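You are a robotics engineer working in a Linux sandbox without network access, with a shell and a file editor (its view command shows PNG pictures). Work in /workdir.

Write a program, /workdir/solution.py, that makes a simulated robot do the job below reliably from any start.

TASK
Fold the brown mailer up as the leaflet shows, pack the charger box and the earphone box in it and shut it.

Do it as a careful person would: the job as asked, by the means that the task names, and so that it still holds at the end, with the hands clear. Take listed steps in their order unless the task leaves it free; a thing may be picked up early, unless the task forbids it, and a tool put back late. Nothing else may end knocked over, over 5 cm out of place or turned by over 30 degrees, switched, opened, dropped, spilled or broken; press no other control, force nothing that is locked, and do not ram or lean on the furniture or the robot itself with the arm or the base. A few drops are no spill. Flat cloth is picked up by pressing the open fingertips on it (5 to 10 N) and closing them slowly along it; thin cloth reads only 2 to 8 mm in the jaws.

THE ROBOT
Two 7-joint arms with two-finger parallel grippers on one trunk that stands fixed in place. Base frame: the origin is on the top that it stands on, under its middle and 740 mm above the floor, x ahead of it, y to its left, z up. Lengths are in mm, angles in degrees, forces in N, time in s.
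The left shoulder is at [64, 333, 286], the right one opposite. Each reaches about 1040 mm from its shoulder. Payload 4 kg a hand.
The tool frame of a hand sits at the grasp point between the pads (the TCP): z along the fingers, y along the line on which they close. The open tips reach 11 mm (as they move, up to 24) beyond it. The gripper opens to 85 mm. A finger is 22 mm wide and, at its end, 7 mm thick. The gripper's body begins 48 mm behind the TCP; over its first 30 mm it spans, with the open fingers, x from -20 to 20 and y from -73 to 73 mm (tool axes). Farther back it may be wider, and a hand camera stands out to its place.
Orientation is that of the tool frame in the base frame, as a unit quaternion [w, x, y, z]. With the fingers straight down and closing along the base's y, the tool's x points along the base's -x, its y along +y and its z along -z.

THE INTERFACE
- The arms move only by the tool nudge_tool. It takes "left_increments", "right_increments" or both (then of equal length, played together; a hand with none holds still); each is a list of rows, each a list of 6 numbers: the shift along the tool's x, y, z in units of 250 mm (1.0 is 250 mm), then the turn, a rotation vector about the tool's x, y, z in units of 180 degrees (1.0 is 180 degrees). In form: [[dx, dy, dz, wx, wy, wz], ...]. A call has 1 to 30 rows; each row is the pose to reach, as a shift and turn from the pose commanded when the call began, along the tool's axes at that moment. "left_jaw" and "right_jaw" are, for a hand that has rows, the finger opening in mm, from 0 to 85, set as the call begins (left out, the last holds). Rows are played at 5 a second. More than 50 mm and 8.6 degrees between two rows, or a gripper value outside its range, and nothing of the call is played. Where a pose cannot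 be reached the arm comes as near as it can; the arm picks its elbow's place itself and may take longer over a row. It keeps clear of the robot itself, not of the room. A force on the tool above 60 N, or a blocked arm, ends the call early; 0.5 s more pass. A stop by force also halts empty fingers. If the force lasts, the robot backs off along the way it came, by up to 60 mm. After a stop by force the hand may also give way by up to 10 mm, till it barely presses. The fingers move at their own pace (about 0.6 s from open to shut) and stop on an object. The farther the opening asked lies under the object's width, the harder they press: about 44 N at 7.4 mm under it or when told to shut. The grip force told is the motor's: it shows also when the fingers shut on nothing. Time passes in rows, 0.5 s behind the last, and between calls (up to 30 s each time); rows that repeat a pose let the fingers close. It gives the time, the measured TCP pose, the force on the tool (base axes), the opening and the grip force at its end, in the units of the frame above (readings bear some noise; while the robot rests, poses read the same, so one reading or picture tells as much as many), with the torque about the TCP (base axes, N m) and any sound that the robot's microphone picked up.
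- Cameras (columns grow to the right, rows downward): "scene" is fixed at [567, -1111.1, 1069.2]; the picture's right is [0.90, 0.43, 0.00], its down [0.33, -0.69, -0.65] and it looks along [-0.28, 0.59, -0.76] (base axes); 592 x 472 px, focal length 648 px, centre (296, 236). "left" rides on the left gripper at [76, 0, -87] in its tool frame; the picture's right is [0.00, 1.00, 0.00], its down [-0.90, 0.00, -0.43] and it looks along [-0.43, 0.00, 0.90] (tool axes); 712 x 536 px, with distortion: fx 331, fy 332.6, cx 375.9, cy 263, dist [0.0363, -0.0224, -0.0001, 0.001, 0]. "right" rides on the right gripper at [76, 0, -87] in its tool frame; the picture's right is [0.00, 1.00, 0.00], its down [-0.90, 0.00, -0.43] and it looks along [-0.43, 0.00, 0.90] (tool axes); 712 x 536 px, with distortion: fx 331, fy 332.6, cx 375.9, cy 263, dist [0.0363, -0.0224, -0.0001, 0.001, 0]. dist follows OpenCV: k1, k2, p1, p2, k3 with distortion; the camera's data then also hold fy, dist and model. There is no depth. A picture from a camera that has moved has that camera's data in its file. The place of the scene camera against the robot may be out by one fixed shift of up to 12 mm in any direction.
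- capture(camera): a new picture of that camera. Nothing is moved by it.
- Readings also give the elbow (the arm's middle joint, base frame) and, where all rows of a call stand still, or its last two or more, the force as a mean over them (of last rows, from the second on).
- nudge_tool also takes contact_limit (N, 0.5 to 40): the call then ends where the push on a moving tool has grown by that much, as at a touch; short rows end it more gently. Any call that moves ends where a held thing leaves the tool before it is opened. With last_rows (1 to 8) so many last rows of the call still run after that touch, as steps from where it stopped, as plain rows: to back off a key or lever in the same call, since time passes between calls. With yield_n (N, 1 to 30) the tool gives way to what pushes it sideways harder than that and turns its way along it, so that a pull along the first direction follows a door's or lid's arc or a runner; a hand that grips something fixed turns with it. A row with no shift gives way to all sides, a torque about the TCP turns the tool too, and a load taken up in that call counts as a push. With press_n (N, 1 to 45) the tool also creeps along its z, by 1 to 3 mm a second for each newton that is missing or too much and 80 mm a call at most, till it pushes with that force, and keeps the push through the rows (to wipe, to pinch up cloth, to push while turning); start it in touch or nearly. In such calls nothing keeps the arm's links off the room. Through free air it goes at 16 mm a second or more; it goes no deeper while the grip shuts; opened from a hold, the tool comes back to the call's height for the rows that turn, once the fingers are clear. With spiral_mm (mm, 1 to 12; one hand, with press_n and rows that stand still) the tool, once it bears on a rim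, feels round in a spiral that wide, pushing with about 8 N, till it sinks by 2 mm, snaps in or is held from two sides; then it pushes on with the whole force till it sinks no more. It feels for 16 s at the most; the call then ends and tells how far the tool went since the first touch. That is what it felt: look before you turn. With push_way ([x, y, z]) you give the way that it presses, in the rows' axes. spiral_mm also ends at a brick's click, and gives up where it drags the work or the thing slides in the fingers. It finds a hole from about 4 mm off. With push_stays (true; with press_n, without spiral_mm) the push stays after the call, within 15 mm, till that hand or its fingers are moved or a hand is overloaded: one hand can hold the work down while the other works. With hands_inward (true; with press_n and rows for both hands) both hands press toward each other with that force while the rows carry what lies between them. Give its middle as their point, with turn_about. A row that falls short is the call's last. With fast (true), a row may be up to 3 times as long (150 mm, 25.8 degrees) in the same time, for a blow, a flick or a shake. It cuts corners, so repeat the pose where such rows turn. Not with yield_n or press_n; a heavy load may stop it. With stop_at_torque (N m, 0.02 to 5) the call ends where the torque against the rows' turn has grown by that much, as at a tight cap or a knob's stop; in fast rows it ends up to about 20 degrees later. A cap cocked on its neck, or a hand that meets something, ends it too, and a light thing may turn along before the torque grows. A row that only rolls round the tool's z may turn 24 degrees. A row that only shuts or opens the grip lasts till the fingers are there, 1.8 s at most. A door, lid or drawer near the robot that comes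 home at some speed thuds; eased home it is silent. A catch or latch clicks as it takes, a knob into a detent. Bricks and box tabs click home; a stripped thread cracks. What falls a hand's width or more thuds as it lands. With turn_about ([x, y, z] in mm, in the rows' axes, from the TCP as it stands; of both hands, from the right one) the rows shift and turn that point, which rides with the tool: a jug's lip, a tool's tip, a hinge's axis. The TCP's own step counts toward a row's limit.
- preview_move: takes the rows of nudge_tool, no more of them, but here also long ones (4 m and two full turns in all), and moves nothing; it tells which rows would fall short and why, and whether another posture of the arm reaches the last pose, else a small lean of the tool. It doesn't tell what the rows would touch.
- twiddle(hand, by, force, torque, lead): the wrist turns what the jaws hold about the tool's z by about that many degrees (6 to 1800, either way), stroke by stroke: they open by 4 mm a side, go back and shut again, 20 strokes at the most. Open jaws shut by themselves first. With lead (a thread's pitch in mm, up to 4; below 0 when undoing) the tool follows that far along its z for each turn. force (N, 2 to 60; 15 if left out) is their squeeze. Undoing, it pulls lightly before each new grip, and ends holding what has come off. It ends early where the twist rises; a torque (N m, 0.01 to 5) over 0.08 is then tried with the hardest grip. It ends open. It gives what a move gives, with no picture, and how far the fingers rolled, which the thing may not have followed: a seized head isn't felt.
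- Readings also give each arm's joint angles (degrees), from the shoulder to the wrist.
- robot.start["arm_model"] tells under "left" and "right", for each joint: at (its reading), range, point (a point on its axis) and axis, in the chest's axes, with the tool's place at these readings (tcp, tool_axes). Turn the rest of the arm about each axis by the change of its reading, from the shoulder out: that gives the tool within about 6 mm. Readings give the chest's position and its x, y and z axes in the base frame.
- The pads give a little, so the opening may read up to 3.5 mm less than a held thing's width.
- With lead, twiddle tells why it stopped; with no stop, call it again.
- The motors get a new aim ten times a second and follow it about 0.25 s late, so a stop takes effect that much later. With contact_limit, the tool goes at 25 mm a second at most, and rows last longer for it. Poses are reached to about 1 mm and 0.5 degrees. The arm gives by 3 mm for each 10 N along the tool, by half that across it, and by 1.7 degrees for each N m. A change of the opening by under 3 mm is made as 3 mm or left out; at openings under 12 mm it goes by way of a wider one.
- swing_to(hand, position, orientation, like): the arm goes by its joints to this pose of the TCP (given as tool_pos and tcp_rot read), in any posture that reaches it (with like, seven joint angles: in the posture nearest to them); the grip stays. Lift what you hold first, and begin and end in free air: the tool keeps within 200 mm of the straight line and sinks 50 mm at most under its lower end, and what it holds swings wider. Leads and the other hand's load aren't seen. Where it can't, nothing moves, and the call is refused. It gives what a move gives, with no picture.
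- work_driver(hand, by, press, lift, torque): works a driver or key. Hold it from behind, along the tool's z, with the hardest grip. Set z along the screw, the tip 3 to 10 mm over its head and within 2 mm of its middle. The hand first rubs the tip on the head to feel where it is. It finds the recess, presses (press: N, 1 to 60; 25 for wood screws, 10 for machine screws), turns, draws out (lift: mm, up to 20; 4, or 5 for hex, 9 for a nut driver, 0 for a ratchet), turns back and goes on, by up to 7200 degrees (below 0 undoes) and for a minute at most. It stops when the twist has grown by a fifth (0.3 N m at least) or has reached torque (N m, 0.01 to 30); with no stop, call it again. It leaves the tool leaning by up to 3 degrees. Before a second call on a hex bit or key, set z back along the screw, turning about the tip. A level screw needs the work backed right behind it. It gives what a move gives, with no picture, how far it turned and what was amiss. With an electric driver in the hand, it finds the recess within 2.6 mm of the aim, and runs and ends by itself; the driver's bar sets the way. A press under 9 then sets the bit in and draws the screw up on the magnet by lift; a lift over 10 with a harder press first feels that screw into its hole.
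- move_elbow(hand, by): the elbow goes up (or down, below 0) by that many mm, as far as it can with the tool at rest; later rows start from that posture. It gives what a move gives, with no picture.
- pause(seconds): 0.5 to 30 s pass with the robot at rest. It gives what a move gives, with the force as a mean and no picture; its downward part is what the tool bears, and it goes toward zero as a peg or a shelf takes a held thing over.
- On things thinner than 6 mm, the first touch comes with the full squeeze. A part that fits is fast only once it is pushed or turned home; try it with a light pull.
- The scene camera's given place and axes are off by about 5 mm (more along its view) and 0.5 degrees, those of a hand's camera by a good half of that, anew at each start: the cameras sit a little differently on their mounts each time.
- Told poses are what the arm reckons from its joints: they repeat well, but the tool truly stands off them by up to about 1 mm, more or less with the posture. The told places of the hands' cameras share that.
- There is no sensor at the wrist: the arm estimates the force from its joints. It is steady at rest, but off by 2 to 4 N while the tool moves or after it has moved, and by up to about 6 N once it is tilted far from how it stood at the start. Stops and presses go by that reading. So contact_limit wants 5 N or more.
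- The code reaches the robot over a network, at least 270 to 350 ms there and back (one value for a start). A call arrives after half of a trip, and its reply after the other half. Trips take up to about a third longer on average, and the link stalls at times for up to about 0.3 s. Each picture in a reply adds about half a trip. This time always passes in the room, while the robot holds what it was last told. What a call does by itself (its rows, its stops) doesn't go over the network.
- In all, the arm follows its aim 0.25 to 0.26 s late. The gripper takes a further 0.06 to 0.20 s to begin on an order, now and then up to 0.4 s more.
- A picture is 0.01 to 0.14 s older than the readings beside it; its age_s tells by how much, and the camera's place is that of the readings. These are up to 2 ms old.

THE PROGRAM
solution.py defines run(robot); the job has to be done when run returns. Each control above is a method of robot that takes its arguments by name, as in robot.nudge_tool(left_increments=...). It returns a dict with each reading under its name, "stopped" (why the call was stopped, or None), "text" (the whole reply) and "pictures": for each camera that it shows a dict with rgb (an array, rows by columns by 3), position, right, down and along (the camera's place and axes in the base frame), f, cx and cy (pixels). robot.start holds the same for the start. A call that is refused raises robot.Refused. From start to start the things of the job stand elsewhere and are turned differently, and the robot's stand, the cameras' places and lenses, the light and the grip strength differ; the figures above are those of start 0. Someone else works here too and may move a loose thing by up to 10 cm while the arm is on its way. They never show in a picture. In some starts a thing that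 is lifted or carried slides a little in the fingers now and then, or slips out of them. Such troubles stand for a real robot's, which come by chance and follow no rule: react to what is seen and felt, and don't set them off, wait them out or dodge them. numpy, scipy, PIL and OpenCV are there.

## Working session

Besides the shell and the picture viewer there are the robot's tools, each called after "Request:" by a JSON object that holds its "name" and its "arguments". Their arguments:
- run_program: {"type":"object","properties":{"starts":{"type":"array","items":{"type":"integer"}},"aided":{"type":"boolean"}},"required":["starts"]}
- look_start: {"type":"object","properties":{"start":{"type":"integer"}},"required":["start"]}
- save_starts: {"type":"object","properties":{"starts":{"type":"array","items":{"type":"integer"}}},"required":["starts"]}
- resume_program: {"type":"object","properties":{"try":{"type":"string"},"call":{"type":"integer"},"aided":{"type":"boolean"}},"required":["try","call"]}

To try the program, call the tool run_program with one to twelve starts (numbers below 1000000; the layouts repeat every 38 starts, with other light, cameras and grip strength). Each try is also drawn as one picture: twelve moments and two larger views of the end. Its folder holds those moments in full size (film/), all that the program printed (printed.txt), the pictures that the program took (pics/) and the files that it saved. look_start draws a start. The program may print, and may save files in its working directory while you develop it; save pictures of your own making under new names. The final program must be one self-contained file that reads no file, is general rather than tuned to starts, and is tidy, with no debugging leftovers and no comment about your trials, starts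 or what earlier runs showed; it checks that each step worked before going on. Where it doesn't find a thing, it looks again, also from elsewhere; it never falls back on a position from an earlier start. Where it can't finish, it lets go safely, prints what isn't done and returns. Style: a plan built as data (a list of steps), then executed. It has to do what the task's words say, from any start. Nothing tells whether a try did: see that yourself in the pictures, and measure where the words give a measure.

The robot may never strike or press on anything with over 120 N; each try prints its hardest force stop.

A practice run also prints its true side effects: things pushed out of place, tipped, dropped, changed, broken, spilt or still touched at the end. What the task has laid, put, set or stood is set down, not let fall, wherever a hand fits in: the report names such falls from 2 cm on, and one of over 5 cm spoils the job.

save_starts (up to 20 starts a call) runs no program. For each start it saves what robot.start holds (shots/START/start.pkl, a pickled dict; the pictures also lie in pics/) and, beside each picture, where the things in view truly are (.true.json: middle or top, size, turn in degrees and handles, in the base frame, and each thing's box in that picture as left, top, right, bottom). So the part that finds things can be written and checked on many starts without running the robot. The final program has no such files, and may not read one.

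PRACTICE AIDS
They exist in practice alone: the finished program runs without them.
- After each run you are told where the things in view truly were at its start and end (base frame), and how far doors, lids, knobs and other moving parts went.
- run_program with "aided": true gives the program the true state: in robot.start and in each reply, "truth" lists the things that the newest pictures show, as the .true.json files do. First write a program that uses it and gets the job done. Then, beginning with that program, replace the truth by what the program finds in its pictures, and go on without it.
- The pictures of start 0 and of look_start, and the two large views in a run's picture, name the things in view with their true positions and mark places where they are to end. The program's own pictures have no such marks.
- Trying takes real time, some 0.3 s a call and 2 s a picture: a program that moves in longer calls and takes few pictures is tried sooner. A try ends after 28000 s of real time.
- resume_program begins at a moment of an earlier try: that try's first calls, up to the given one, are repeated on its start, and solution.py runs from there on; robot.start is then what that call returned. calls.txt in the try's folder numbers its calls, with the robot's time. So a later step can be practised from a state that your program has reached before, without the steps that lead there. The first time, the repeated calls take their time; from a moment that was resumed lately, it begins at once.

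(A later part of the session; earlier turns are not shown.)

```bash
cd /workdir; cat src/p6_job.py
```

```text
# ---------------------------------------------------------------- doing the job

SHOVE_FORCE = 16.0
ASIDE = {hand: posture(hand, pose(150, 700 * SIGN[hand], 300, 0))[0] for hand in HANDS}


class Hands:
    """Moves the hands about the scene and holds the mailer."""

    def __init__(self, robot):
        self.arms, self.scene = Arms(robot), Scene()
        self.held = None    # the hand that holds the mailer, and its pose in the mailer's frame
        self.anchor = None  # where that hand took hold

    def holds(self, hand):
        return self.held is not None and self.held[0] == hand

    def body(self, hand):
        return posture(hand, self.arms.told[hand])[0]

    def route(self, hand, goal, load=None):
        return plan_route(self.scene, hand, self.arms.told[hand], goal, self.body(OTHER[hand]), load)

    def raise_elbow(self, hand):
        if norm(self.body(hand)[ELBOW] - self.arms.reading[hand + "_elbow"]) > 70:
            self.arms.take(self.arms.robot.move_elbow(hand=hand, by=200))
        self.arms.settle(hand)

    def follow(self, hand, route):
        stopped = self.arms.play({hand: route})
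        if not stopped:
            self.raise_elbow(hand)
        if stopped or norm((self.arms.told[hand] - route[-1])[:3]) > 10:
            raise Halt(f"the {hand} hand didn't get through: {stopped or 'it fell short'}")

    def make_room(self, hand, poses, always=False):
        """Take this hand out of the way of those poses of the other hand."""
        other = posture(OTHER[hand], np.reshape(poses, (-1, 7)))[0]
        if not always and mutual_gap(other, self.body(hand)).min() > 45:
            return
        rests = rest_poses(self.scene, hand, self.arms.told[hand])
        balls, room, _ = self.scene.reach(hand, rests)
        apart = mutual_gap(balls[:, None], other).min(-1)
        merit = (3 * np.minimum(room, 30) + 6 * np.minimum(apart, 35) + np.minimum(apart, 200 if always else 90)
                 - 0.1 * norm((rests - self.arms.told[hand])[:, :4]))
        for index in [k for k in np.argsort(-merit) if room[k] > 5][:5]:
            route = self.route(hand, rests[index])
            if route is not None:
                return self.follow(hand, route)

    def travel(self, hand, goal, load=None):
        """Go through free air; the other hand makes room if it is free to."""
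        other, route, gap = OTHER[hand], None, 0
        if not self.holds(other):
            route = plan_route(self.scene, hand, self.arms.told[hand], goal, ASIDE[other], load)
            wanted = np.reshape(goal if route is None else route, (-1, 7))
            self.make_room(other, wanted)
            gap = mutual_gap(posture(hand, wanted)[0], self.body(other)).min()
        if route is None or gap < 40:
            detour = self.route(hand, goal, load)
            route = route if detour is None and gap > ARMS_APART else detour
        if route is None:
            raise Halt(f"there is no clear way for the {hand} hand")
        self.follow(hand, route)

    def at(self, poses):
        return placed(self.scene.mailer, poses)

    def way_in(self, hold):
        """The poses that lead down to a hold; a pinch comes over its panel's edge."""
        if backs(hold):
            return np.array([drawn_back(shifted(hold, y=14), 70), shifted(hold, y=14), hold])
        if not pinches(hold):
            return np.array([drawn_back(hold, 80), drawn_back(hold, 8)])
        name = "front wall" if hold[Y] < 0 else "flap"
        out, z = underside(self.scene.folds[name], 58)
        out *= np.sign(hold[Y])
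        edge = shifted(drawn_back(hold, max(z - 8 - hold[Z], 1)), y=out)
        return np.array([drawn_back(edge, 42), edge, hold])

    def press(self, hand, force, touch=None):
        """Bear down from the pose of first touch till the force is there.  Returns the force."""
        touch = self.arms.told[hand] if touch is None else touch
        free, depth, borne = self.arms.force(hand), force / 4, 0.0
        for _ in range(6):
            if self.arms.move(hand, pressing(hand, touch, depth), 3):
                continue
            borne = (self.arms.force(hand) - free)[2]
            if borne > 0.87 * force or depth > force + 8:
                break
            depth = min(depth * force / max(borne, 1), depth + force / 4)
        return borne

    def take_hold(self, hand, hold):
        if self.holds(hand) and norm(self.held[1] - hold) < 1:
            return
        self.let_go()
        way = self.at(self.way_in(hold))
        self.make_room(OTHER[hand], way)
        self.travel(hand, way[0])
        self.held, self.anchor = (hand, hold), unwound(hand, self.at(hold))
        self.arms.move(hand, way[1:], 15)
        if backs(hold):
            good = True
        elif pinches(hold):
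            self.arms.move(hand, with_jaw(way[-1], 0))
            good = 0.5 < self.arms.gap(hand) < 8
        else:
            good = self.press(hand, HOLD_FORCE, self.at(hold)) > HOLD_FORCE / 2
        if not good:
            raise Halt(f"the {hand} hand didn't get hold of the mailer")

    def let_go(self):
        if self.held is None:
            return
        (hand, hold), self.held = self.held, None
        here = self.arms.told[hand]
        if pinches(hold):
            self.arms.move(hand, with_jaw(here, hold[JAW]))
        self.arms.move(hand, self.by_anchor(hold, self.way_in(hold)[::-1]), 20)

    def by_anchor(self, hold, poses):
        """Poses in the mailer's frame, counted from where that hold was taken."""
        return self.at(poses) + self.anchor - self.at(hold)

    def drag(self, hand, grip, places):
        self.take_hold(hand, grip)
        path = with_jaw(placed(places, grip), 0)
        self.make_room(OTHER[hand], path, self.arms.told[OTHER[hand]][Z] < 280)
        stopped = self.arms.move(hand, path)
        self.anchor = with_jaw(self.arms.told[hand], grip[JAW])
        turn = self.anchor[YAW] - grip[YAW]
        self.scene.mailer = np.r_[self.anchor[:2] - turned(grip, turn), turn]
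        if stopped:
            raise Halt(f"the mailer didn't come along: {stopped}")

    def shove(self, stroke):
        """Press on the flat blank and slide; it follows about half the way.  Returns the hand."""
        starts = self.at(SHOVERS)
        paths = np.array([shifted(starts, *(share * stroke[:2])) for share in np.linspace(0, 1, 5)])
        rooms = np.array([np.minimum(self.scene.reach(hand, paths)[1].min(0), 70) for hand in HANDS])
        index, choice = np.unravel_index((rooms - norm(starts[:, LEAN_X:JAW])).argmax(), rooms.shape)
        hand, start = HANDS[index], starts[choice]
        self.let_go()
        self.make_room(OTHER[hand], paths[:, choice])
        self.travel(hand, shifted(start, z=60))
        self.arms.move(hand, shifted(start, z=6), 15)
        self.press(hand, SHOVE_FORCE, start)
        self.arms.move(hand, shifted(self.arms.told[hand], *stroke[:2]), 10)
        self.arms.move(hand, shifted(self.arms.told[hand], z=100), 25)
        self.scene.mailer = self.scene.mailer + stroke / 2
        return hand

    def lift_edge(self, hand, stroke):
        """Bear on a panel's edge, lift it and draw off.  Returns what went wrong, or None."""
        keys, toward = self.at(stroke.keys), self.scene.mailer[2] + stroke.toward
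        way = stack(cos(toward), sin(toward), 0)
        stopped = self.arms.push(hand, keys, way, stroke.bears)
        beyond = (self.arms.told[hand] - keys[-1])[:3] @ way
        log('   edge beyond %.1f' % beyond, self.arms.told[hand][:3] - keys[-1][:3])
        self.arms.move(hand, shifted(self.arms.told[hand], *(-(30 + beyond) * way)), 10)
        self.arms.settle(hand)
        return stopped or ("the card's edge slipped off the fingers" if beyond > 18 else None)

    def make_up(self, hand, keys):
        """Push on along the last stretch till the hand is truly at its end."""
        way = (keys[-1] - keys[-2])[:3] / norm((keys[-1] - keys[-2])[:3])
        holder, hold = self.held
        for _ in range(3):
            given = (self.arms.measured(holder) - self.anchor) * (hold[JAW] <= GRIP_OPENING)
            short = (keys[-1] + given - self.arms.measured(hand))[:3] @ way
            log('   short %.1f' % short)
            if short < 0.7 or self.arms.move(hand, shifted(self.arms.told[hand], *(short * way)), 8):
                break

    def strike(self, hand, strokes):
        tilt = 0.0
        for stroke in strokes:
            if stroke.unless and self.scene.folds[stroke.unless[0]] > stroke.unless[1]:
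                continue
            if stroke.tilt != tilt:
                tilt, (holder, hold) = stroke.tilt, self.held
                self.arms.move(holder, with_jaw(self.by_anchor(hold, tilted(hold, tilt)), 0), 4, 2)
            if stroke.bears:
                trouble = self.lift_edge(hand, stroke)
            else:
                trouble = self.arms.move(hand, self.at(stroke.keys), stroke.step)
            if trouble:
                self.arms.move(hand, drawn_back(self.arms.told[hand], 60), 15)
                raise Halt(trouble)
            if stroke.exact:
                self.make_up(hand, self.at(stroke.keys))
            if stroke.presses:
                self.press(hand, stroke.presses)
            if stroke.dwell:
                self.arms.wait(stroke.dwell)


# The left hand's poses for a first look round, clear of whatever the room may hold.
SURVEY = [pose(330, 170, 400, -90, jaw=85), pose(360, 170, 470, 0, 25, 180, 85),
          pose(320, 170, 440, 0, 20, 0, 85), pose(300, 200, 470, 90, jaw=85)]
SOUND = 0.45                # a fit of the mailer is trusted once this share of its edges is found


class Watch(Hands):
    """Finds the things and keeps the scene up to date."""

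    def __init__(self, robot):
        super().__init__(robot)
        self.eyes = Eyes(self.arms)

    def look(self, *cameras):
        return self.eyes.developed(self.eyes.capture(*cameras), self.scene)

    def free_hand(self, point):
        return min(HANDS, key=lambda hand: 9999 * self.holds(hand) + norm(SHOULDER[hand][:2] - point[:2]))

    def view_from(self, hand, targets, unlike=()):
        """Take a hand to where its camera sees these groups of points.  Returns its pose."""
        start = self.arms.told[hand]
        for goal in plan_views(self.scene, hand, start, self.body(OTHER[hand]), targets, unlike)[:5]:
            if norm(goal - start) < 1:
                break
            route = self.route(hand, goal)
            if route is not None:
                self.follow(hand, route)
                break
        return self.arms.told[hand].copy()

    def card_marks(self, names=PANELS):
        shapes = outlines(self.scene.folds)
        points = np.concatenate([along_sides(shapes[name], 14)[0] for name in names])
        return to_base(self.scene.mailer, points[::len(points) // 70 + 1])

    def look_round(self):
        """Find the table, the leaflet and the blank from high up.  Returns the views."""
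        arms, scene, eyes = self.arms, self.scene, self.eyes
        views = eyes.views_of(arms.robot.start)
        for count, stance in enumerate(SURVEY):
            arms.play({hand: arms.path(hand, [
                with_jaw(shifted(arms.told[hand], z=max(330 - arms.told[hand][Z], 0)), 85),
                stance * [1, SIGN[hand], 1, SIGN[hand], 1, 1, 1]]) for hand in HANDS})
            for hand in HANDS:
                self.raise_elbow(hand)
            views += eyes.capture(*CAMERAS)
            if count:
                eyes.balance(views)
                table = find_table(eyes.developed(views, scene))
                if table is not None:
                    scene.table, scene.leaflet = find_leaflet(views, table)
                if scene.leaflet is not None:
                    scene.mailer = find_card(eyes.developed(views, scene), FLAT, (250, 0), 620,
                                             np.arange(0, 360, 5.0))
                if scene.mailer is not None:
                    return views
        raise Halt("the table, the leaflet and the flat mailer weren't all found")

    def survey(self):
        """Find everything, and learn from close views of the blank how the cameras sit."""
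        scene, views = self.scene, self.look_round()
        for hand in sorted(HANDS, key=lambda hand: SIGN[hand] * scene.mailer[1]):
            first = self.view_from(hand, [self.card_marks()])
            views += self.look(hand)
            self.view_from(hand, [self.card_marks()], [first])
            views += self.look(hand)
            if SIGN[hand] * scene.mailer[1] <= 0:
                self.make_room(hand, pose(*scene.mailer[:2], 150, 0), always=True)
        fit = align(views, MAILER, np.r_[scene.mailer, np.zeros(len(PANELS))],
                    np.r_[10, 10, 4, np.zeros(len(PANELS))], (14, 9, 6, 4, 3, 3), CAMERAS)
        scene.mailer = fit.state[:3]
        log('calibrated', scene.mailer, fit.doubt[:3], round(fit.share(), 2), self.eyes.flaws)
        for name in reversed(BOXES):
            if not self.spot_box(views, name, np.array([200, 0]), 800):
                self.seek_box(name, scene.mailer)

    def see_mailer(self, views, guesses=({},)):
        """Bring the mailer's place and folds up to date, if the fit is sound.  Returns the fit."""
        scene = self.scene
        fit = read_card(views, scene.mailer, scene.folds, guesses)
        if len(fit.met) > 60 and fit.share() < 0.58:
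            place = find_card(views, folds_of(fit), scene.mailer, 160,
                              scene.mailer[2] + np.arange(-50, 51, 5.0))
            if place is not None:
                fit = max(fit, read_card(views, place, scene.folds, guesses), key=Fit.score)
        if fit.share() > SOUND:
            scene.mailer, scene.folds = fit.state[:3], folds_of(fit)
        return fit

    def confirm(self, views, tolerance):
        """Make sure that the mailer still lies about where it was last seen."""
        expected = self.scene.mailer
        fit = self.see_mailer(views)
        if fit.score() < -10 or norm((self.scene.mailer - expected) * [1, 1, 2]) > tolerance:
            raise Halt("the mailer has been moved")

    def inspect(self, hand, names=(), guesses=({},)):
        """Look at those panels, from elsewhere if need be, till their folds are known."""
        views, stances = [], []
        for _ in range(3):
            targets = [self.card_marks(names or PANELS), self.card_marks()]
            stances.append(self.view_from(hand, targets, stances))
            views += self.look(hand) if views else self.look("scene", hand)
            fit = self.see_mailer(views, guesses)
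            if fit.share() > SOUND + 0.1 and fit.doubt[:2].max() < 1.2 and fit.lead > 8:
                return
        if fit.share() <= SOUND:
            raise Halt("the mailer wasn't found where it should be")

    def spot_box(self, views, name, centre, reach):
        """Look for a box on the table in these views.  Returns whether it was found."""
        scene = self.scene

        def allowed(places):
            spots = places * [1, 1, 0]
            return np.min([scene.inset(spots), scene.room_gap(spots) - 20]
                          + [scene.box_gap(spots, other) - 15 for other in scene.boxes if other != name]
                          + [box_gap(to_local(scene.mailer, spots), -TRAY, TRAY)], 0) > 0
        place = find_box(views, name, centre, reach, allowed)
        if place is not None:
            scene.boxes[name] = place
        return place is not None

    def spot_packed(self, views, name):
        """Look for a box in the tray in these views.  Returns whether it lies there."""
        place = find_packed(views, name, self.scene.mailer, self.scene.packed.values())
        if place is not None:
            self.scene.packed[name] = place
        return place is not None

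    def seek_box(self, name, near):
        """Look for a box all over the table, beginning near that place."""
        scene = self.scene
        scene.boxes.pop(name, None)
        spots = to_base(scene.table, lattice(TABLE - 140, (5, 3), 0))
        spots = spots[(scene.room_gap(spots) > 40) & (spots[:, 0] > -60) & (norm(spots) < 900)]
        for spot in [near * [1, 1, 0], *spots[np.argsort(norm(spots[:, :2] - near[:2]))]]:
            hand = self.free_hand(spot)
            self.view_from(hand, [spot + lattice((110, 110), (5, 5), 10)])
            views = self.look("scene", hand)
            hide_card(views, scene)
            if self.spot_box(views, name, spot, 340) or (
                    scene.folds["back wall"] > 60 and self.spot_packed(views, name)):
                return
        raise Halt(f"the {name} wasn't found")


ATTEMPTS = 5


class Job(Watch):
    """Carries out the steps, checks each and tries again where one has failed."""

    def __init__(self, robot):
        super().__init__(robot)
        self.costs = {}         # for each step, what each place of the grid would cost
        self.carried = None     # the hand that carries a box, its name, the grip, where it lay

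    def grip_box(self, hand, name, grip):
        """Take a box from the table and lift it."""
        scene, expected = self.scene, self.scene.boxes[name]
        self.travel(hand, shifted(placed(expected, grip), z=70))
        sought = not self.spot_box(self.look(hand), name, expected, 170)
        if sought:
            self.seek_box(name, expected)
        change = scene.boxes.get(name, expected + 99) - expected
        change[2] = wrap(2 * change[2]) / 2
        if norm(change) > 15:
            raise Halt(f"the {name} has been moved")
        down = placed(expected + change, grip)
        above = shifted(down, z=70)
        if sought:
            self.travel(hand, above)
        self.carried = hand, name, grip, expected + change
        del scene.boxes[name]
        stopped = self.arms.move(hand, [above, shifted(down, z=25), down], 12)
        if not stopped:
            self.arms.move(hand, with_jaw(down, 0))
        if stopped or not self.has_box():
            self.arms.move(hand, [with_jaw(self.arms.told[hand], BOX_OPENING), above], 20)
            raise Halt(f"the {hand} hand didn't get hold of the {name}")
        self.arms.move(hand, with_jaw(above, 0), 15)

    def has_box(self):
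        hand, name = self.carried[:2]
        return self.arms.told[hand][JAW] == 0 and abs(self.arms.gap(hand) - BOXES[name][1] + 1) < 4.5

    def carry(self, goal):
        """Take the box there and see how it sits in the fingers.  Returns the grip and views."""
        hand, name, grip, home = self.carried
        self.travel(hand, with_jaw(goal, 0), load_of(name, grip))
        if not self.has_box():
            raise Halt(f"the {hand} hand has lost the {name}")
        views, shape = self.look(hand), Held(name, self.arms.measured(hand))
        fit = max((align(views, shape, grip + [along, 0, 0, 0, lean, 0, 0], np.array([5, 1, 4, 1, 8, 1, 0]),
                         (9, 6, 4, 3, 2)) for along in (0, -10, 10) for lean in (0, -12, 12)),
                  key=Fit.score)
        log('   in hand', fit.state - grip, fit.doubt, round(fit.share(), 2))
        if fit.share() > 0.5:
            grip = np.where(np.abs(fit.state - grip) > 2.5 * fit.doubt + 0.5, fit.state, grip)
        self.carried = hand, name, grip, home
        axes, origin = shape.frame(grip)
        hide(views, lattice(BOXES[name][:2] / 2 - 6, (9, 5), 10) @ axes + origin, 14)
        return grip, views

    def set_down(self, place):
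        hand, name, grip, _ = self.carried
        grip, _ = self.carry(shifted(placed(place, grip * LEVEL), z=45))
        down = with_jaw(placed(place, grip * LEVEL), 0)
        if self.arms.move(hand, [shifted(down, z=12), down], 8) and not self.has_box():
            raise Halt(f"the {hand} hand has lost the {name}")
        self.arms.move(hand, with_jaw(self.arms.told[hand], BOX_OPENING))
        self.carried, self.scene.boxes[name] = None, place
        self.arms.move(hand, with_jaw(shifted(down, z=70), BOX_OPENING), 25)

    def can_carry(self, hand, name, taken, grip, goal):
        """Whether there is a way through the air to a box lying so, and with it to that pose."""
        others = replace(self.scene, boxes={k: v for k, v in self.scene.boxes.items() if k != name})
        up = unwound(hand, shifted(placed(taken, grip), z=70))
        legs = (self.arms.told[hand], up, None), (up, with_jaw(goal, 0), load_of(name, grip))
        return all(plan_route(others, hand, a, b, ASIDE[OTHER[hand]], load) is not None
                   for a, b, load in legs)

    def park(self, name, choices):
        """Move a box by the first of these choices for which there is a way through the air."""
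        self.let_go()
        for hand, grip, place in choices:
            over = shifted(placed(place, grip * LEVEL), z=45)
            if self.can_carry(hand, name, self.scene.boxes[name], grip, over):
                log('   parks', name, hand, grip, place)
                self.grip_box(hand, name, grip)
                return self.set_down(place)

    def clear(self, ground, steps):
        """Move the boxes that lie on that ground, or where they can't be taken for packing."""
        scene = self.scene
        for name in list(scene.boxes):
            ease = max(packing_room(scene, hand, name).max() for hand in HANDS)
            if scene.box_gap(ground, name).min() < 22 or ease < ENOUGH:
                needed = np.r_[ground, ground_needed(scene, steps, self.costs)]
                self.park(name, plan_parking(scene, name, needed))

    def cramped(self, step):
        return step.rooms(self.scene, self.scene.mailer[None])[0] < ENOUGH

    def make_ready(self, step, later):
        """Bring the mailer to where there is room for the step, and clear the ground for it."""
        scene, steps = self.scene, [step, *later]
        if handles(scene.folds) and self.cramped(step):
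            costs = self.costs[step.name]
            if isinstance(step, Pack):
                costs = costs + cost_of(step.rooms(scene, GRID))
            legs = plan_drag(scene, costs)
            self.clear(trail(scene.folds, np.concatenate([leg[2] for leg in legs])), steps)
            for hand, grip, places in legs:
                log('   drag', hand, grip, places[-1])
                self.drag(hand, grip, places)
                if scene.folds["front wall"] > 40:
                    self.see_mailer(self.look("scene", hand))
                else:
                    self.let_go()       # the flap pushes the blank off as it springs back
                    self.inspect(hand)
        for _ in range(0 if handles(scene.folds) else 4):
            stroke = plan_shove(scene, step)[1]
            if stroke.any():
                log('   shove', stroke)
                self.clear(trail(scene.folds, between(scene.mailer, scene.mailer + stroke)), steps)
                self.inspect(self.shove(stroke))
            if not stroke.any() or not self.cramped(step):
                break
        if isinstance(step, Fold):
            self.clear(footprint(step, scene.mailer) if handles(scene.folds)
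                       else ground_needed(scene, steps, self.costs), steps)

    def fold(self, step):
        scene = self.scene
        room, index, way, take = best_ways(scene, step, scene.mailer[None], self.held)[0]
        hand, strokes, hold = HANDS[int(index)], step.ways[int(way)], step.holds[int(take)]
        log(' room %.1f' % room, hand, 'hold', hold, 'way', strokes[1].keys[0])
        if room < -8:
            raise Halt("there is no room for the hands")
        try:
            self.take_hold(OTHER[hand], hold)
            self.travel(hand, self.at(strokes[0].keys[0]))
        except Halt:
            step.awkward[int(way)] += 6
            step.awkward[:, int(take)] += 12
            raise
        self.confirm(self.look(*CAMERAS), 10)
        log(' work')
        self.strike(hand, strokes)
        scene.mailer = scene.mailer + np.r_[turned(np.array([0, -step.slides / 2]), scene.mailer[2]), 0]
        self.check(step, hand)

    def check(self, step, hand):
        before = self.scene.folds
        guesses = [{name: before[name] + share * (angle - before[name])
                    for name, angle in step.sets.items()} for share in (1, 0.75, 0.5, 0.25, 0)]
        self.scene.folds = {**before, **step.sets}
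        self.inspect(hand, list(step.goal), [*guesses, *step.mishaps])

    def choose_grip(self, step):
        """The hand and grip for packing a box.  If there is none, the box is brought nearer."""
        scene, name = self.scene, step.name
        in_tray = step.in_tray(scene, scene.mailer[None])[0]
        rooms = np.minimum(in_tray[:, None], [packing_room(scene, hand, name) for hand in HANDS])
        log(' room', rooms.ravel())
        for best in np.argsort(-rooms, None)[:5]:
            index, end, choice = np.unravel_index(best, rooms.shape)
            hand, grip, taken = HANDS[index], step.grips[choice], scene.boxes[name] + [0, 0, 180 * end]
            if rooms.flat[best] > -4 and self.can_carry(
                    hand, name, taken, grip, self.at(step.strokes(grip)[0].keys[0])):
                scene.boxes[name] = taken
                return hand, grip
        packer = HANDS[in_tray.max(-1).argmax()]
        self.park(name, plan_parking(scene, name, footprint(step, scene.mailer), packer))
        raise Halt(f"the {name} couldn't be taken where it lay")

    def pack(self, step):
        scene, name = self.scene, step.name
        self.let_go()
        hand, meant = self.choose_grip(step)
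        self.grip_box(hand, name, meant)
        grip, views = self.carry(self.at(step.strokes(meant)[0].keys[0]))
        if (np.abs(grip - meant) > [10, 9, 7, 9, 9, 9, 9]).any():
            raise Halt(f"the {name} has slid in the fingers")
        self.confirm(views + self.look("scene"), 25)
        log(' work')
        self.strike(hand, step.strokes(grip))
        self.carried = None
        self.view_from(hand, [to_base(scene.mailer, lattice((70, 40), (8, 5), 24)), self.card_marks()])
        views = self.look("scene", hand)
        self.see_mailer(views)
        hide_card(views, scene)
        if not self.spot_packed(views, name):
            self.seek_box(name, scene.mailer)

    def recover(self, step):
        """After a mishap: free the hands, and see again where everything is."""
        self.let_go()
        if self.carried and self.has_box():
            self.set_down(self.carried[3])
        if self.carried:
            (hand, name, *_), self.carried = self.carried, None
            self.seek_box(name, self.arms.told[hand][:3])
        hand = min(HANDS, key=lambda hand: norm(self.arms.told[hand][:2] - self.scene.mailer[:2]))
        if isinstance(step, Fold):
            self.check(step, hand)
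        else:
            self.inspect(hand)

    def reached(self, step, attempts):
        """Whether the step is done; after two attempts the least that will do is enough."""
        if isinstance(step, Pack):
            return step.name in self.scene.packed
        return all(self.scene.folds[name] >= (good if attempts < 2 else least)
                   for name, (least, good) in step.goal.items())

    def renewed(self, step):
        """The step, made again if a failed attempt has left its panels elsewhere."""
        if step.anew:
            folds = {**step.before, **{name: self.scene.folds[name] for name in step.sets}}
            if max(abs(folds[name] - step.before[name]) for name in step.sets) > 6:
                step = step.anew(folds)
                step.prepare(folds)
        return step

    def carry_out(self, step, later):
        attempts, trouble = 0, None
        for _ in range(2 * ATTEMPTS):
            try:
                if trouble:
                    trouble = self.recover(step)
                else:
                    step = self.renewed(step) if attempts else step
                    attempts += 1
                    self.make_ready(step, later)
                    (self.pack if isinstance(step, Pack) else self.fold)(step)
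            except Halt as mishap:
                trouble = mishap
                log('HALT', mishap)
            if not trouble and self.reached(step, attempts):
                return
            if not trouble and attempts == ATTEMPTS:
                break
        raise Halt(trouble or "it didn't stay so")

    def withdraw(self):
        """Let go of everything and take both hands up and away."""
        for action in (self.let_go, lambda: self.carried and self.has_box() and self.set_down(self.carried[3]),
                       *(lambda hand=hand: self.step_back(hand) for hand in HANDS)):
            try:
                action()
            except Halt as trouble:
                print(f"While withdrawing: {trouble}.")

    def step_back(self, hand):
        if self.scene.mailer is not None and self.arms.told[hand][Z] < 200:
            self.make_room(hand, pose(*self.scene.mailer[:2], 150, 0), always=True)


def run(robot):
    job, steps = Job(robot), None
    try:
        job.survey()
        steps = make_plan(job.scene)
        job.costs = outlook(replace(job.scene, boxes={}), steps)
        while steps:
            log('==', steps[0].name)
            job.carry_out(steps[0], steps[1:])
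            steps.pop(0)
        print("The mailer is folded, packed and shut.")
    except (Halt, robot.Refused) as trouble:
        print(f"Stopped: {trouble}.  Not done:",
              ", ".join(step.name for step in steps) if steps else "the whole job")
    job.withdraw()
```

```bash
cd /workdir; cat src/p1_robot.py src/p2_world.py
```

```text
"""Fold the brown mailer, pack the charger box and the earphone box, and shut it.

Lengths are in mm and angles in degrees.  A hand's pose is seven numbers: the place of the
closed fingertips (x, y, z), the heading of the tool's x axis, the lean of the tool's body
away from the vertical (toward x, toward y) and the opening of the jaws.
"""
import itertools
import re
from dataclasses import dataclass, field, replace

import cv2
import numpy as np
from scipy.optimize import least_squares
from scipy.sparse import coo_matrix
from scipy.sparse.csgraph import dijkstra
from scipy.spatial import ConvexHull
from scipy.spatial.transform import Rotation

# ---------------------------------------------------------------- geometry

X, Y, Z, YAW, LEAN_X, LEAN_Y, JAW = range(7)
UP = np.array([0.0, 0.0, 1.0])


def sin(angle):
    return np.sin(np.radians(angle))


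def cos(angle):
    return np.cos(np.radians(angle))


def heading(x, y):
    return np.degrees(np.arctan2(y, x))


def wrap(angle):
    return (angle + 180.0) % 360.0 - 180.0


def norm(vectors):
    return np.sqrt(np.einsum("...i,...i", vectors, vectors))


def stack(*parts):
    return np.stack(np.broadcast_arrays(*parts), -1).astype(float)


def turned(xy, angle):
    c, s = cos(angle), sin(angle)
    return stack(c * xy[..., 0] - s * xy[..., 1], s * xy[..., 0] + c * xy[..., 1])


def to_base(place, points):
    """Points given in the frame of a place on the table (x, y, heading), in the base frame."""
    xy = turned(points, place[..., 2]) + place[..., :2]
    return stack(xy[..., 0], xy[..., 1], points[..., 2])


def to_local(place, points):
    xy = turned(points[..., :2] - place[..., :2], -place[..., 2])
    return stack(xy[..., 0], xy[..., 1], points[..., 2])


def pose(x, y, z, yaw, lean=0.0, toward=0.0, jaw=0.0):
    return stack(x, y, z, yaw, lean * cos(toward), lean * sin(toward), jaw)


def placed(place, poses):
    """Hand poses given in the frame of a place, in the base frame."""
    tip = to_base(place, poses[..., :3])
    lean = turned(poses[..., LEAN_X:JAW], place[..., 2])
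    return stack(tip[..., 0], tip[..., 1], tip[..., 2], poses[..., YAW] + place[..., 2],
                 lean[..., 0], lean[..., 1], poses[..., JAW])


def shifted(poses, x=0.0, y=0.0, z=0.0):
    return poses + np.array([x, y, z, 0, 0, 0, 0])


def with_jaw(poses, jaw):
    poses = poses.copy()
    poses[..., JAW] = jaw
    return poses


def hand_axes(poses):
    """The tool's x axis, its side and its way from the fingertips to the wrist, as rows."""
    lean = np.hypot(poses[..., LEAN_X], poses[..., LEAN_Y])
    toward = heading(poses[..., LEAN_X], poses[..., LEAN_Y])
    up = stack(sin(lean) * cos(toward), sin(lean) * sin(toward), cos(lean))
    ahead = stack(cos(toward) * cos(lean), sin(toward) * cos(lean), -sin(lean))
    aside = stack(-sin(toward), cos(toward), 0.0)
    c, s = cos(poses[..., YAW] - toward)[..., None], sin(poses[..., YAW] - toward)[..., None]
    return np.stack([c * ahead + s * aside, c * aside - s * ahead, up], -2)


def tool_frame(hand_pose):
    """The TCP and the rotation matrix of the tool frame."""
    x, side, up = hand_axes(hand_pose)
    return hand_pose[:3] + TIP * up, np.stack([x, -side, -up], 1)


def pose_of(tcp, quaternion, jaw):
    matrix = Rotation.from_quat(np.roll(quaternion, -1)).as_matrix()
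    up = -matrix[:, 2]
    lean, toward = np.degrees(np.arccos(min(up[2], 1.0))), heading(up[0], up[1])
    unturned = hand_axes(pose(0, 0, 0, 0, lean, toward))
    yaw = heading(matrix[:, 0] @ unturned[0], matrix[:, 0] @ unturned[1])
    return pose(*(np.asarray(tcp) - TIP * up), yaw, lean, toward, jaw)


def box_gap(points, low, high):
    """Signed distance from points to an axis-aligned box."""
    out = np.maximum(low - points, points - high)
    return norm(np.maximum(out, 0.0)) + np.minimum(out.max(-1), 0.0)


def rod_gap(points, start, end):
    along = end - start
    share = np.clip((points - start) @ along / (along @ along), 0.0, 1.0)
    return norm(points - start - share[..., None] * along)


# ---------------------------------------------------------------- the robot's body

HANDS = ("left", "right")
OTHER = {"left": "right", "right": "left"}
SIGN = {"left": 1.0, "right": -1.0}
SHOULDER = {hand: np.array([60.0, 330.0 * SIGN[hand], 286.0]) for hand in HANDS}
UPPER_ARM, FOREARM, HAND_LENGTH = 421.0, 314.0, 335.0
TIP = 24.0                                  # from the TCP to the closed fingertips

# Balls that cover a hand: x, side, height, radius, sideways shift for each mm of opening.
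HAND_BALLS = np.array(
    [(0, s * y, h, r, s * k) for s in (1, -1) for y, h, r, k in (
        (1, 13, 13, 0.53), (4, 34, 14, 0.5), (22, 60, 18, 0.3), (41, 86, 20, 0.1),
        (22, 108, 24, 0.05))]
    + [(80, 0, 122, 23, 0), (52, 0, 140, 18, 0), (58, 22, 175, 25, 0), (58, -22, 175, 25, 0),
       (-42, 0, 124, 22, 0), (0, 0, 148, 42, 0), (0, 0, 192, 42, 0), (0, 0, 238, 42, 0),
       (0, 0, 286, 45, 0), (0, 0, 335, 50, 0)], float)
FOREARM_SHARES = np.array([0.25, 0.5, 0.75, 1.0])
UPPER_ARM_SHARES = np.array([0.2, 0.4, 0.6, 0.8])
RADII = np.r_[HAND_BALLS[:, 3], 46, 46, 48, 58, 50, 50, 50, 50]
IN_HAND = len(HAND_BALLS)
ELBOW = IN_HAND + len(FOREARM_SHARES) - 1

# Rods that cover what stands still: start, end, radius.
STAND = [(np.array(a, float), np.array(b, float), r) for a, b, r in (
    ((60, 330, 0), (60, 330, 290), 52), ((60, -330, 0), (60, -330, 290), 52),
    ((0, 0, 0), (0, 0, 50), 48), ((-70, 0, 95), (42, 0, 95), 32),
    ((-10, 0, 90), (-125, 0, 620), 24), ((-90, 0, 680), (-60, 0, 690), 80))]


def hand_balls(poses, axes=None):
    axes = hand_axes(poses) if axes is None else axes
    spread = HAND_BALLS[:, 1] + HAND_BALLS[:, 4] * poses[..., JAW, None]
    return poses[..., None, :3] + stack(HAND_BALLS[:, 0], spread, HAND_BALLS[:, 2]) @ axes


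def posture(hand, poses):
    """With the elbow up: the arm's balls, its room to the joints' limits, its last joint."""
    axes = hand_axes(poses)
    up = axes[..., 2, :]
    wrist = poses[..., :3] + HAND_LENGTH * up
    span = wrist - SHOULDER[hand]
    length = norm(span)
    way = heading(span[..., 0], span[..., 1])
    out = np.hypot(span[..., 0], span[..., 1])
    bend = (UPPER_ARM ** 2 + length ** 2 - FOREARM ** 2) / (2 * UPPER_ARM * length)
    rise = heading(out, span[..., 2]) + np.degrees(np.arccos(np.clip(bend, -1, 1)))
    elbow = SHOULDER[hand] + UPPER_ARM * stack(cos(rise) * cos(way), cos(rise) * sin(way),
                                               sin(rise))
    forearm = (wrist - elbow) / norm(wrist - elbow)[..., None]
    across = stack(-sin(way), cos(way), 0.0)
    tilt = -(up * forearm).sum(-1)
    joint6 = np.degrees(np.arccos(np.clip(tilt, -1, 1)))
    joint5 = heading(-(up * np.cross(across, forearm)).sum(-1), -(up * across).sum(-1))
    joint7 = heading((axes[..., 0, :] * forearm).sum(-1), (axes[..., 1, :] * forearm).sum(-1))
    room = np.min([length - 250, 728 - length, out - 110, 2 * (114 - joint6), 3 * (joint6 - 6),
                   115 - np.abs(joint5), 1.5 * (170 - np.abs(joint7)), 3 * (150 - np.abs(way))], 0)
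    balls = np.concatenate([
        hand_balls(poses, axes),
        wrist[..., None, :] + FOREARM_SHARES[:, None] * (elbow - wrist)[..., None, :],
        elbow[..., None, :] + UPPER_ARM_SHARES[:, None] * (SHOULDER[hand] - elbow)[..., None, :]],
        -2)
    return balls, room, joint7


def stand_gap(balls):
    """The gap from an arm's hand and forearm to the arms' bases and the mast."""
    moving = slice(0, IN_HAND + len(FOREARM_SHARES))
    return np.min([(rod_gap(balls[..., moving, :], a, b) - RADII[moving]).min(-1) - r
                   for a, b, r in STAND], 0)


def mutual_gap(one, other):
    square = ((one ** 2).sum(-1)[..., :, None] + (other ** 2).sum(-1)[..., None, :]
              - 2 * one @ np.swapaxes(other, -1, -2))
    gaps = np.sqrt(np.maximum(square, 0.0))
    return (gaps - RADII[:one.shape[-2], None] - RADII[:other.shape[-2]]).min((-1, -2))


def way_from_base(hand, poses):
    wrist = poses[..., :3] + HAND_LENGTH * hand_axes(poses)[..., 2, :] - SHOULDER[hand]
    return heading(wrist[..., 0], wrist[..., 1])


def unwound(hand, hand_pose, twist=None):
    """The same pose, its heading counted so that the wrist's dead angle is never crossed."""
    hand_pose = hand_pose.copy()
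    twist = posture(hand, hand_pose)[2] if twist is None else twist
    near = way_from_base(hand, hand_pose) - twist
    hand_pose[YAW] = near + wrap(hand_pose[YAW] - near)
    return hand_pose


ROW_STEP, ROW_TURN = 44.0, 7.3              # the most that one row may shift and turn


def steps_between(start, end, step, turn):
    change = end - start
    return int(np.ceil(max(norm(change[:3]) / step, norm(change[LEAN_X:JAW]) / turn,
                           norm(change[YAW:JAW]) / turn, 1e-6)))


def dense(keys, step=ROW_STEP, turn=ROW_TURN):
    """Poses along straight lines through the keys, without the first key."""
    path = []
    for start, end in zip(keys, keys[1:]):
        count = steps_between(start, end, step, turn)
        path += [start + (end - start) * (k + 1) / count for k in range(count)]


class Halt(Exception):
    """The step at hand can't go on."""


class Arms:
    """Plays hand poses on the robot and keeps track of what each hand was last told."""

    def __init__(self, robot):
        self.robot = robot
        self.reading = robot.start
        self.told = {hand: self.measured(hand) for hand in HANDS}
        for hand in HANDS:
            self.told[hand][JAW] = min(self.told[hand][JAW], 85.0)

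    def measured(self, hand):
        found = pose_of(self.reading[hand + "_tool_pos"], self.reading[hand + "_tcp_rot"],
                        self.gap(hand))
        return unwound(hand, found, SIGN[hand] * self.reading[hand + "_joint angles"][6])

    def gap(self, hand):
        return self.reading[hand + "_finger_gap"]

    def force(self, hand):
        return np.array(self.reading[hand + "_contact_force"])

    def lag(self, hand):
        """How far the fingertips are kept from where they were told to be."""
        return (self.told[hand] - self.measured(hand))[:3]

    def settle(self, hand):
        """In free air, count from where the hand truly is."""
        self.told[hand][:JAW] = self.measured(hand)[:JAW]

    def take(self, reply):
        self.reading = reply

    def rows(self, hand, path):
        tcp, matrix = tool_frame(self.told[hand])
        frames = [tool_frame(p) for p in path]
        return [np.r_[(p - tcp) @ matrix / 250,
                      Rotation.from_matrix(matrix.T @ m).as_rotvec() / np.pi].tolist()
                for p, m in frames]

    def play(self, paths, excuses=4, **options):
        """Play dense paths, one a hand.  Returns why they were stopped, or None.

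        The robot also stops where parted fingers merely part from the card; that is excused.
        """
        count = max(len(path) for path in paths.values())
        paths = {hand: path[np.minimum(np.arange(count), len(path) - 1)]
                 for hand, path in paths.items()}
        start = 0
        while start < count:
            end = min(start + 30, count)
            for hand, path in paths.items():
                same = ((path[start:end, JAW] == path[start, JAW])
                        & (np.abs(path[start:end, YAW] - path[start, YAW]) < 140))
                end = start + (len(same) if same.all() else int(same.argmin()))
            call = dict(options)
            for hand, path in paths.items():
                call[hand + "_increments"] = self.rows(hand, path[start:end])
                if path[start, JAW] != self.told[hand][JAW]:
                    call[hand + "_jaw"] = float(path[start, JAW])
            self.take(self.robot.nudge_tool(**call))
            stopped = self.reading["stopped"]
            for hand, path in paths.items():
                self.told[hand] = path[end - 1].copy()
                if stopped or f"{hand} hand out of reach" in self.reading["text"]:
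                    self.settle(hand)
            brushed = re.search(r"row (\d+) \((\w+) hand\): the held thing left", stopped or "")
            if brushed and self.told[brushed[2]][JAW] > 0 and excuses:
                rest = {hand: self.path(hand, path[start + int(brushed[1]) - 1:])
                        for hand, path in paths.items()}
                return self.play(rest, excuses - 1, **options)
            if stopped:
                return stopped
            start = end
        return None

    def path(self, hand, keys, step=ROW_STEP, turn=ROW_TURN):
        """A dense path from the hand's pose through the keys; the jaws change at once."""
        path, last = [], self.told[hand]
        for key in np.reshape(keys, (-1, 7)):
            key = unwound(hand, key)
            path.append(with_jaw(dense([last, key], step, turn), key[JAW]))
            last = key
        return np.concatenate(path)

    def move(self, hand, keys, step=ROW_STEP, turn=ROW_TURN, **options):
        return self.play({hand: self.path(hand, keys, step, turn)}, **options)

    def push(self, hand, keys, way, force, **options):
        """Go through the keys while pushing that way with that force."""
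        way = tool_frame(self.told[hand])[1].T @ way
        stopped = self.move(hand, keys, press_n=force, push_way=way.tolist(), **options)
        self.settle(hand)
        return stopped

    def wait(self, seconds):
        self.take(self.robot.pause(seconds=seconds))


# ---------------------------------------------------------------- the things
# The mailer's own frame: u to the right, v toward the lid, from the middle of its floor.

@dataclass
class Panel:
    parent: str
    hinge: np.ndarray       # a point of its crease on the flat blank
    outward: float          # heading from the crease to its free end
    outline: np.ndarray

    def __post_init__(self):
        self.hinge = np.array([*self.hinge, CARD / 2])
        self.outline = np.array([(u, v, CARD / 2) for u, v in self.outline], float)
        self.sides = ConvexHull(self.outline[:, :2]).equations

    def gap(self, points):
        """Distance from points, given on the flat blank, to the panel."""
        aside = (points[..., :2] @ self.sides[:, :2].T + self.sides[:, 2]).max(-1)
        return np.hypot(np.maximum(aside, 0), points[..., 2] - CARD / 2) - CARD / 2


def mirrored(half):
    return half + [(-u, v) for u, v in reversed(half)]


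def blank():
    """The panels of the flat blank, parents first."""
    panels = {
        "floor": Panel("", (0, 0), 0, mirrored([(98.3, -56.5), (98.3, 56.5)])),
        "front wall": Panel("floor", (0, -56.5), -90, mirrored(
            [(0, -109), (7, -112), (10, -119), (95, -119), (95, -56.5)])),
        "back wall": Panel("floor", (0, 56.5), 90, mirrored([(95, 56.5), (95, 119.4)])),
        "lid": Panel("back wall", (0, 119.4), 90, mirrored([(86.9, 119.4), (86.9, 228.9)])),
        "flap": Panel("lid", (0, 228.9), 90, mirrored(
            [(84, 228.9), (84, 268), (79, 280), (67, 285)]))}
    ear = [(95, 59), (145, 59), (145, 102), (123, 117), (95, 117)]
    for side, s in SIDES.items():
        def add(name, parent, hinge, outline):
            panels[f"{side} {name}"] = Panel(parent, (s * hinge, 0), 90 - 90 * s,
                                             [(s * u, v) for u, v in outline])
        add("front ear", "front wall", 95, [(u, -v) for u, v in ear])
        add("back ear", "back wall", 95, ear)
        add("wing", "lid", 86.9, [(86.9, 121), (100, 124.4), (117, 136.4), (132, 154.4),
                                  (143, 171.4), (143, 203), (86.9, 222)])
        add("outer wall", "floor", 98.3, [(98.3, -57), (161.3, -57), (161.3, 57), (98.3, 57)])
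        add("wall top", f"{side} outer wall", 161.3,
            [(161.3, -54), (168.2, -54), (168.2, 54), (161.3, 54)])
        add("inner wall", f"{side} wall top", 168.2,
            [(168.2, -53), (230, -51), (230, 51), (168.2, 53)])
    return panels


CARD = 3.0
SIDES = {"left": -1, "right": 1}
PANELS = blank()
FLAT = {name: 0.0 for name in PANELS}
BOXES = {"charger box": np.array([98.0, 52.0, 20.0]), "earphone box": np.array([78.0, 50.0, 18.0])}
TRAY = np.array([98.3, 56.5, 63.0])          # half sizes and height
TABLE = np.array([700.0, 375.0])            # half sizes; the wall runs along its +y edge
LEAFLET = np.array([210.0, 96.5, 265.0])    # half sizes and height; it faces -y
LEAFLET_RAKE = 30.0                         # its board leans back by this much


def panel_frames(folds):
    """For each panel, the rotation and shift that take it from the flat blank to its place."""
    frames = {"": (np.eye(3), np.zeros(3))}
    for name, panel in PANELS.items():
        axis = np.array([sin(panel.outward), -cos(panel.outward), 0.0])
        turn = cv2.Rodrigues(axis * np.radians(folds[name]))[0]
        matrix, shift = frames[panel.parent]
        frames[name] = matrix @ turn, matrix @ (panel.hinge - turn @ panel.hinge) + shift
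    return frames


def outlines(folds):
    frames = panel_frames(folds)
    return {name: panel.outline @ frames[name][0].T + frames[name][1]
            for name, panel in PANELS.items()}


def card_gap(points, folds, names=PANELS):
    """The distance from points, given in the mailer's frame, to those panels."""
    frames = panel_frames(folds)
    return np.min([PANELS[name].gap((points - frames[name][1]) @ frames[name][0])
                   for name in names], 0)


def hand_gap(balls, folds, names=PANELS):
    """The gap from a hand's balls, given in the mailer's frame, to those panels."""
    return (card_gap(balls, folds, names) - RADII[:IN_HAND]).min(-1)


def behind_card(points, eye, folds):
    """Which points the card hides from an eye; all is given in the mailer's frame."""
    hidden = np.zeros(np.broadcast(points, eye).shape[:-1], bool)
    for name, (matrix, shift) in list(panel_frames(folds).items())[1:]:
        p, e = ((q - shift) @ matrix - CARD / 2 * UP for q in (points, eye))
        crosses = p[..., 2] * e[..., 2] < 0
        share = p[..., 2] / np.where(crosses, p[..., 2] - e[..., 2], 1)
        sides = PANELS[name].sides
        through = (p + share[..., None] * (e - p))[..., :2]
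        hidden |= crosses & ((through @ sides[:, :2].T + sides[:, 2]).max(-1) < 1.5)
    return hidden


def card_points(folds):
    """Points all round the panels' edges."""
    points = []
    for outline in outlines(folds).values():
        for a, b in zip(outline, np.roll(outline, -1, 0)):
            points += list(np.linspace(a, b, int(norm(b - a) // 35) + 1, endpoint=False))
    return thinned(np.array(points), 18)


def thinned(points, spacing):
    return points[np.unique(np.round(points / spacing), axis=0, return_index=True)[1]]


@dataclass
class Scene:
    """Where things stand; each place is x, y and a heading."""
    table: np.ndarray = None
    leaflet: np.ndarray = None
    mailer: np.ndarray = None
    folds: dict = field(default_factory=FLAT.copy)
    boxes: dict = field(default_factory=dict)       # those that lie on the table
    packed: dict = field(default_factory=dict)      # those in the tray, in the mailer's frame

    def room_gap(self, points):
        """Distance from points to the wall and the leaflet."""
        gap = TABLE[1] - to_local(self.table, points)[..., 1]
        if self.leaflet is None:
            return gap
        p = to_local(self.leaflet, points)
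        board = p[..., 2] * sin(LEAFLET_RAKE) - (p[..., 1] + LEAFLET[1]) * cos(LEAFLET_RAKE)
        return np.minimum(gap, np.maximum(board, box_gap(p, -LEAFLET, LEAFLET)))

    def box_gap(self, points, name):
        half = BOXES[name] * [0.5, 0.5, 1.0]
        return box_gap(to_local(self.boxes[name], points), -half, half)

    def inset(self, points):
        """How far points lie within the table's edges."""
        return (TABLE - np.abs(to_local(self.table, points)[..., :2])).min(-1)

    def reach(self, hand, poses):
        """For poses of a hand: its arm's balls, the room that it has, its last joint."""
        balls, room, twist = posture(hand, poses)
        near = room > -15
        some = balls[near]
        room[near] = np.min([room[near], stand_gap(some) - 8,
                             (self.room_gap(some) - RADII).min(-1) - 8], 0)
        return balls, room, twist
```

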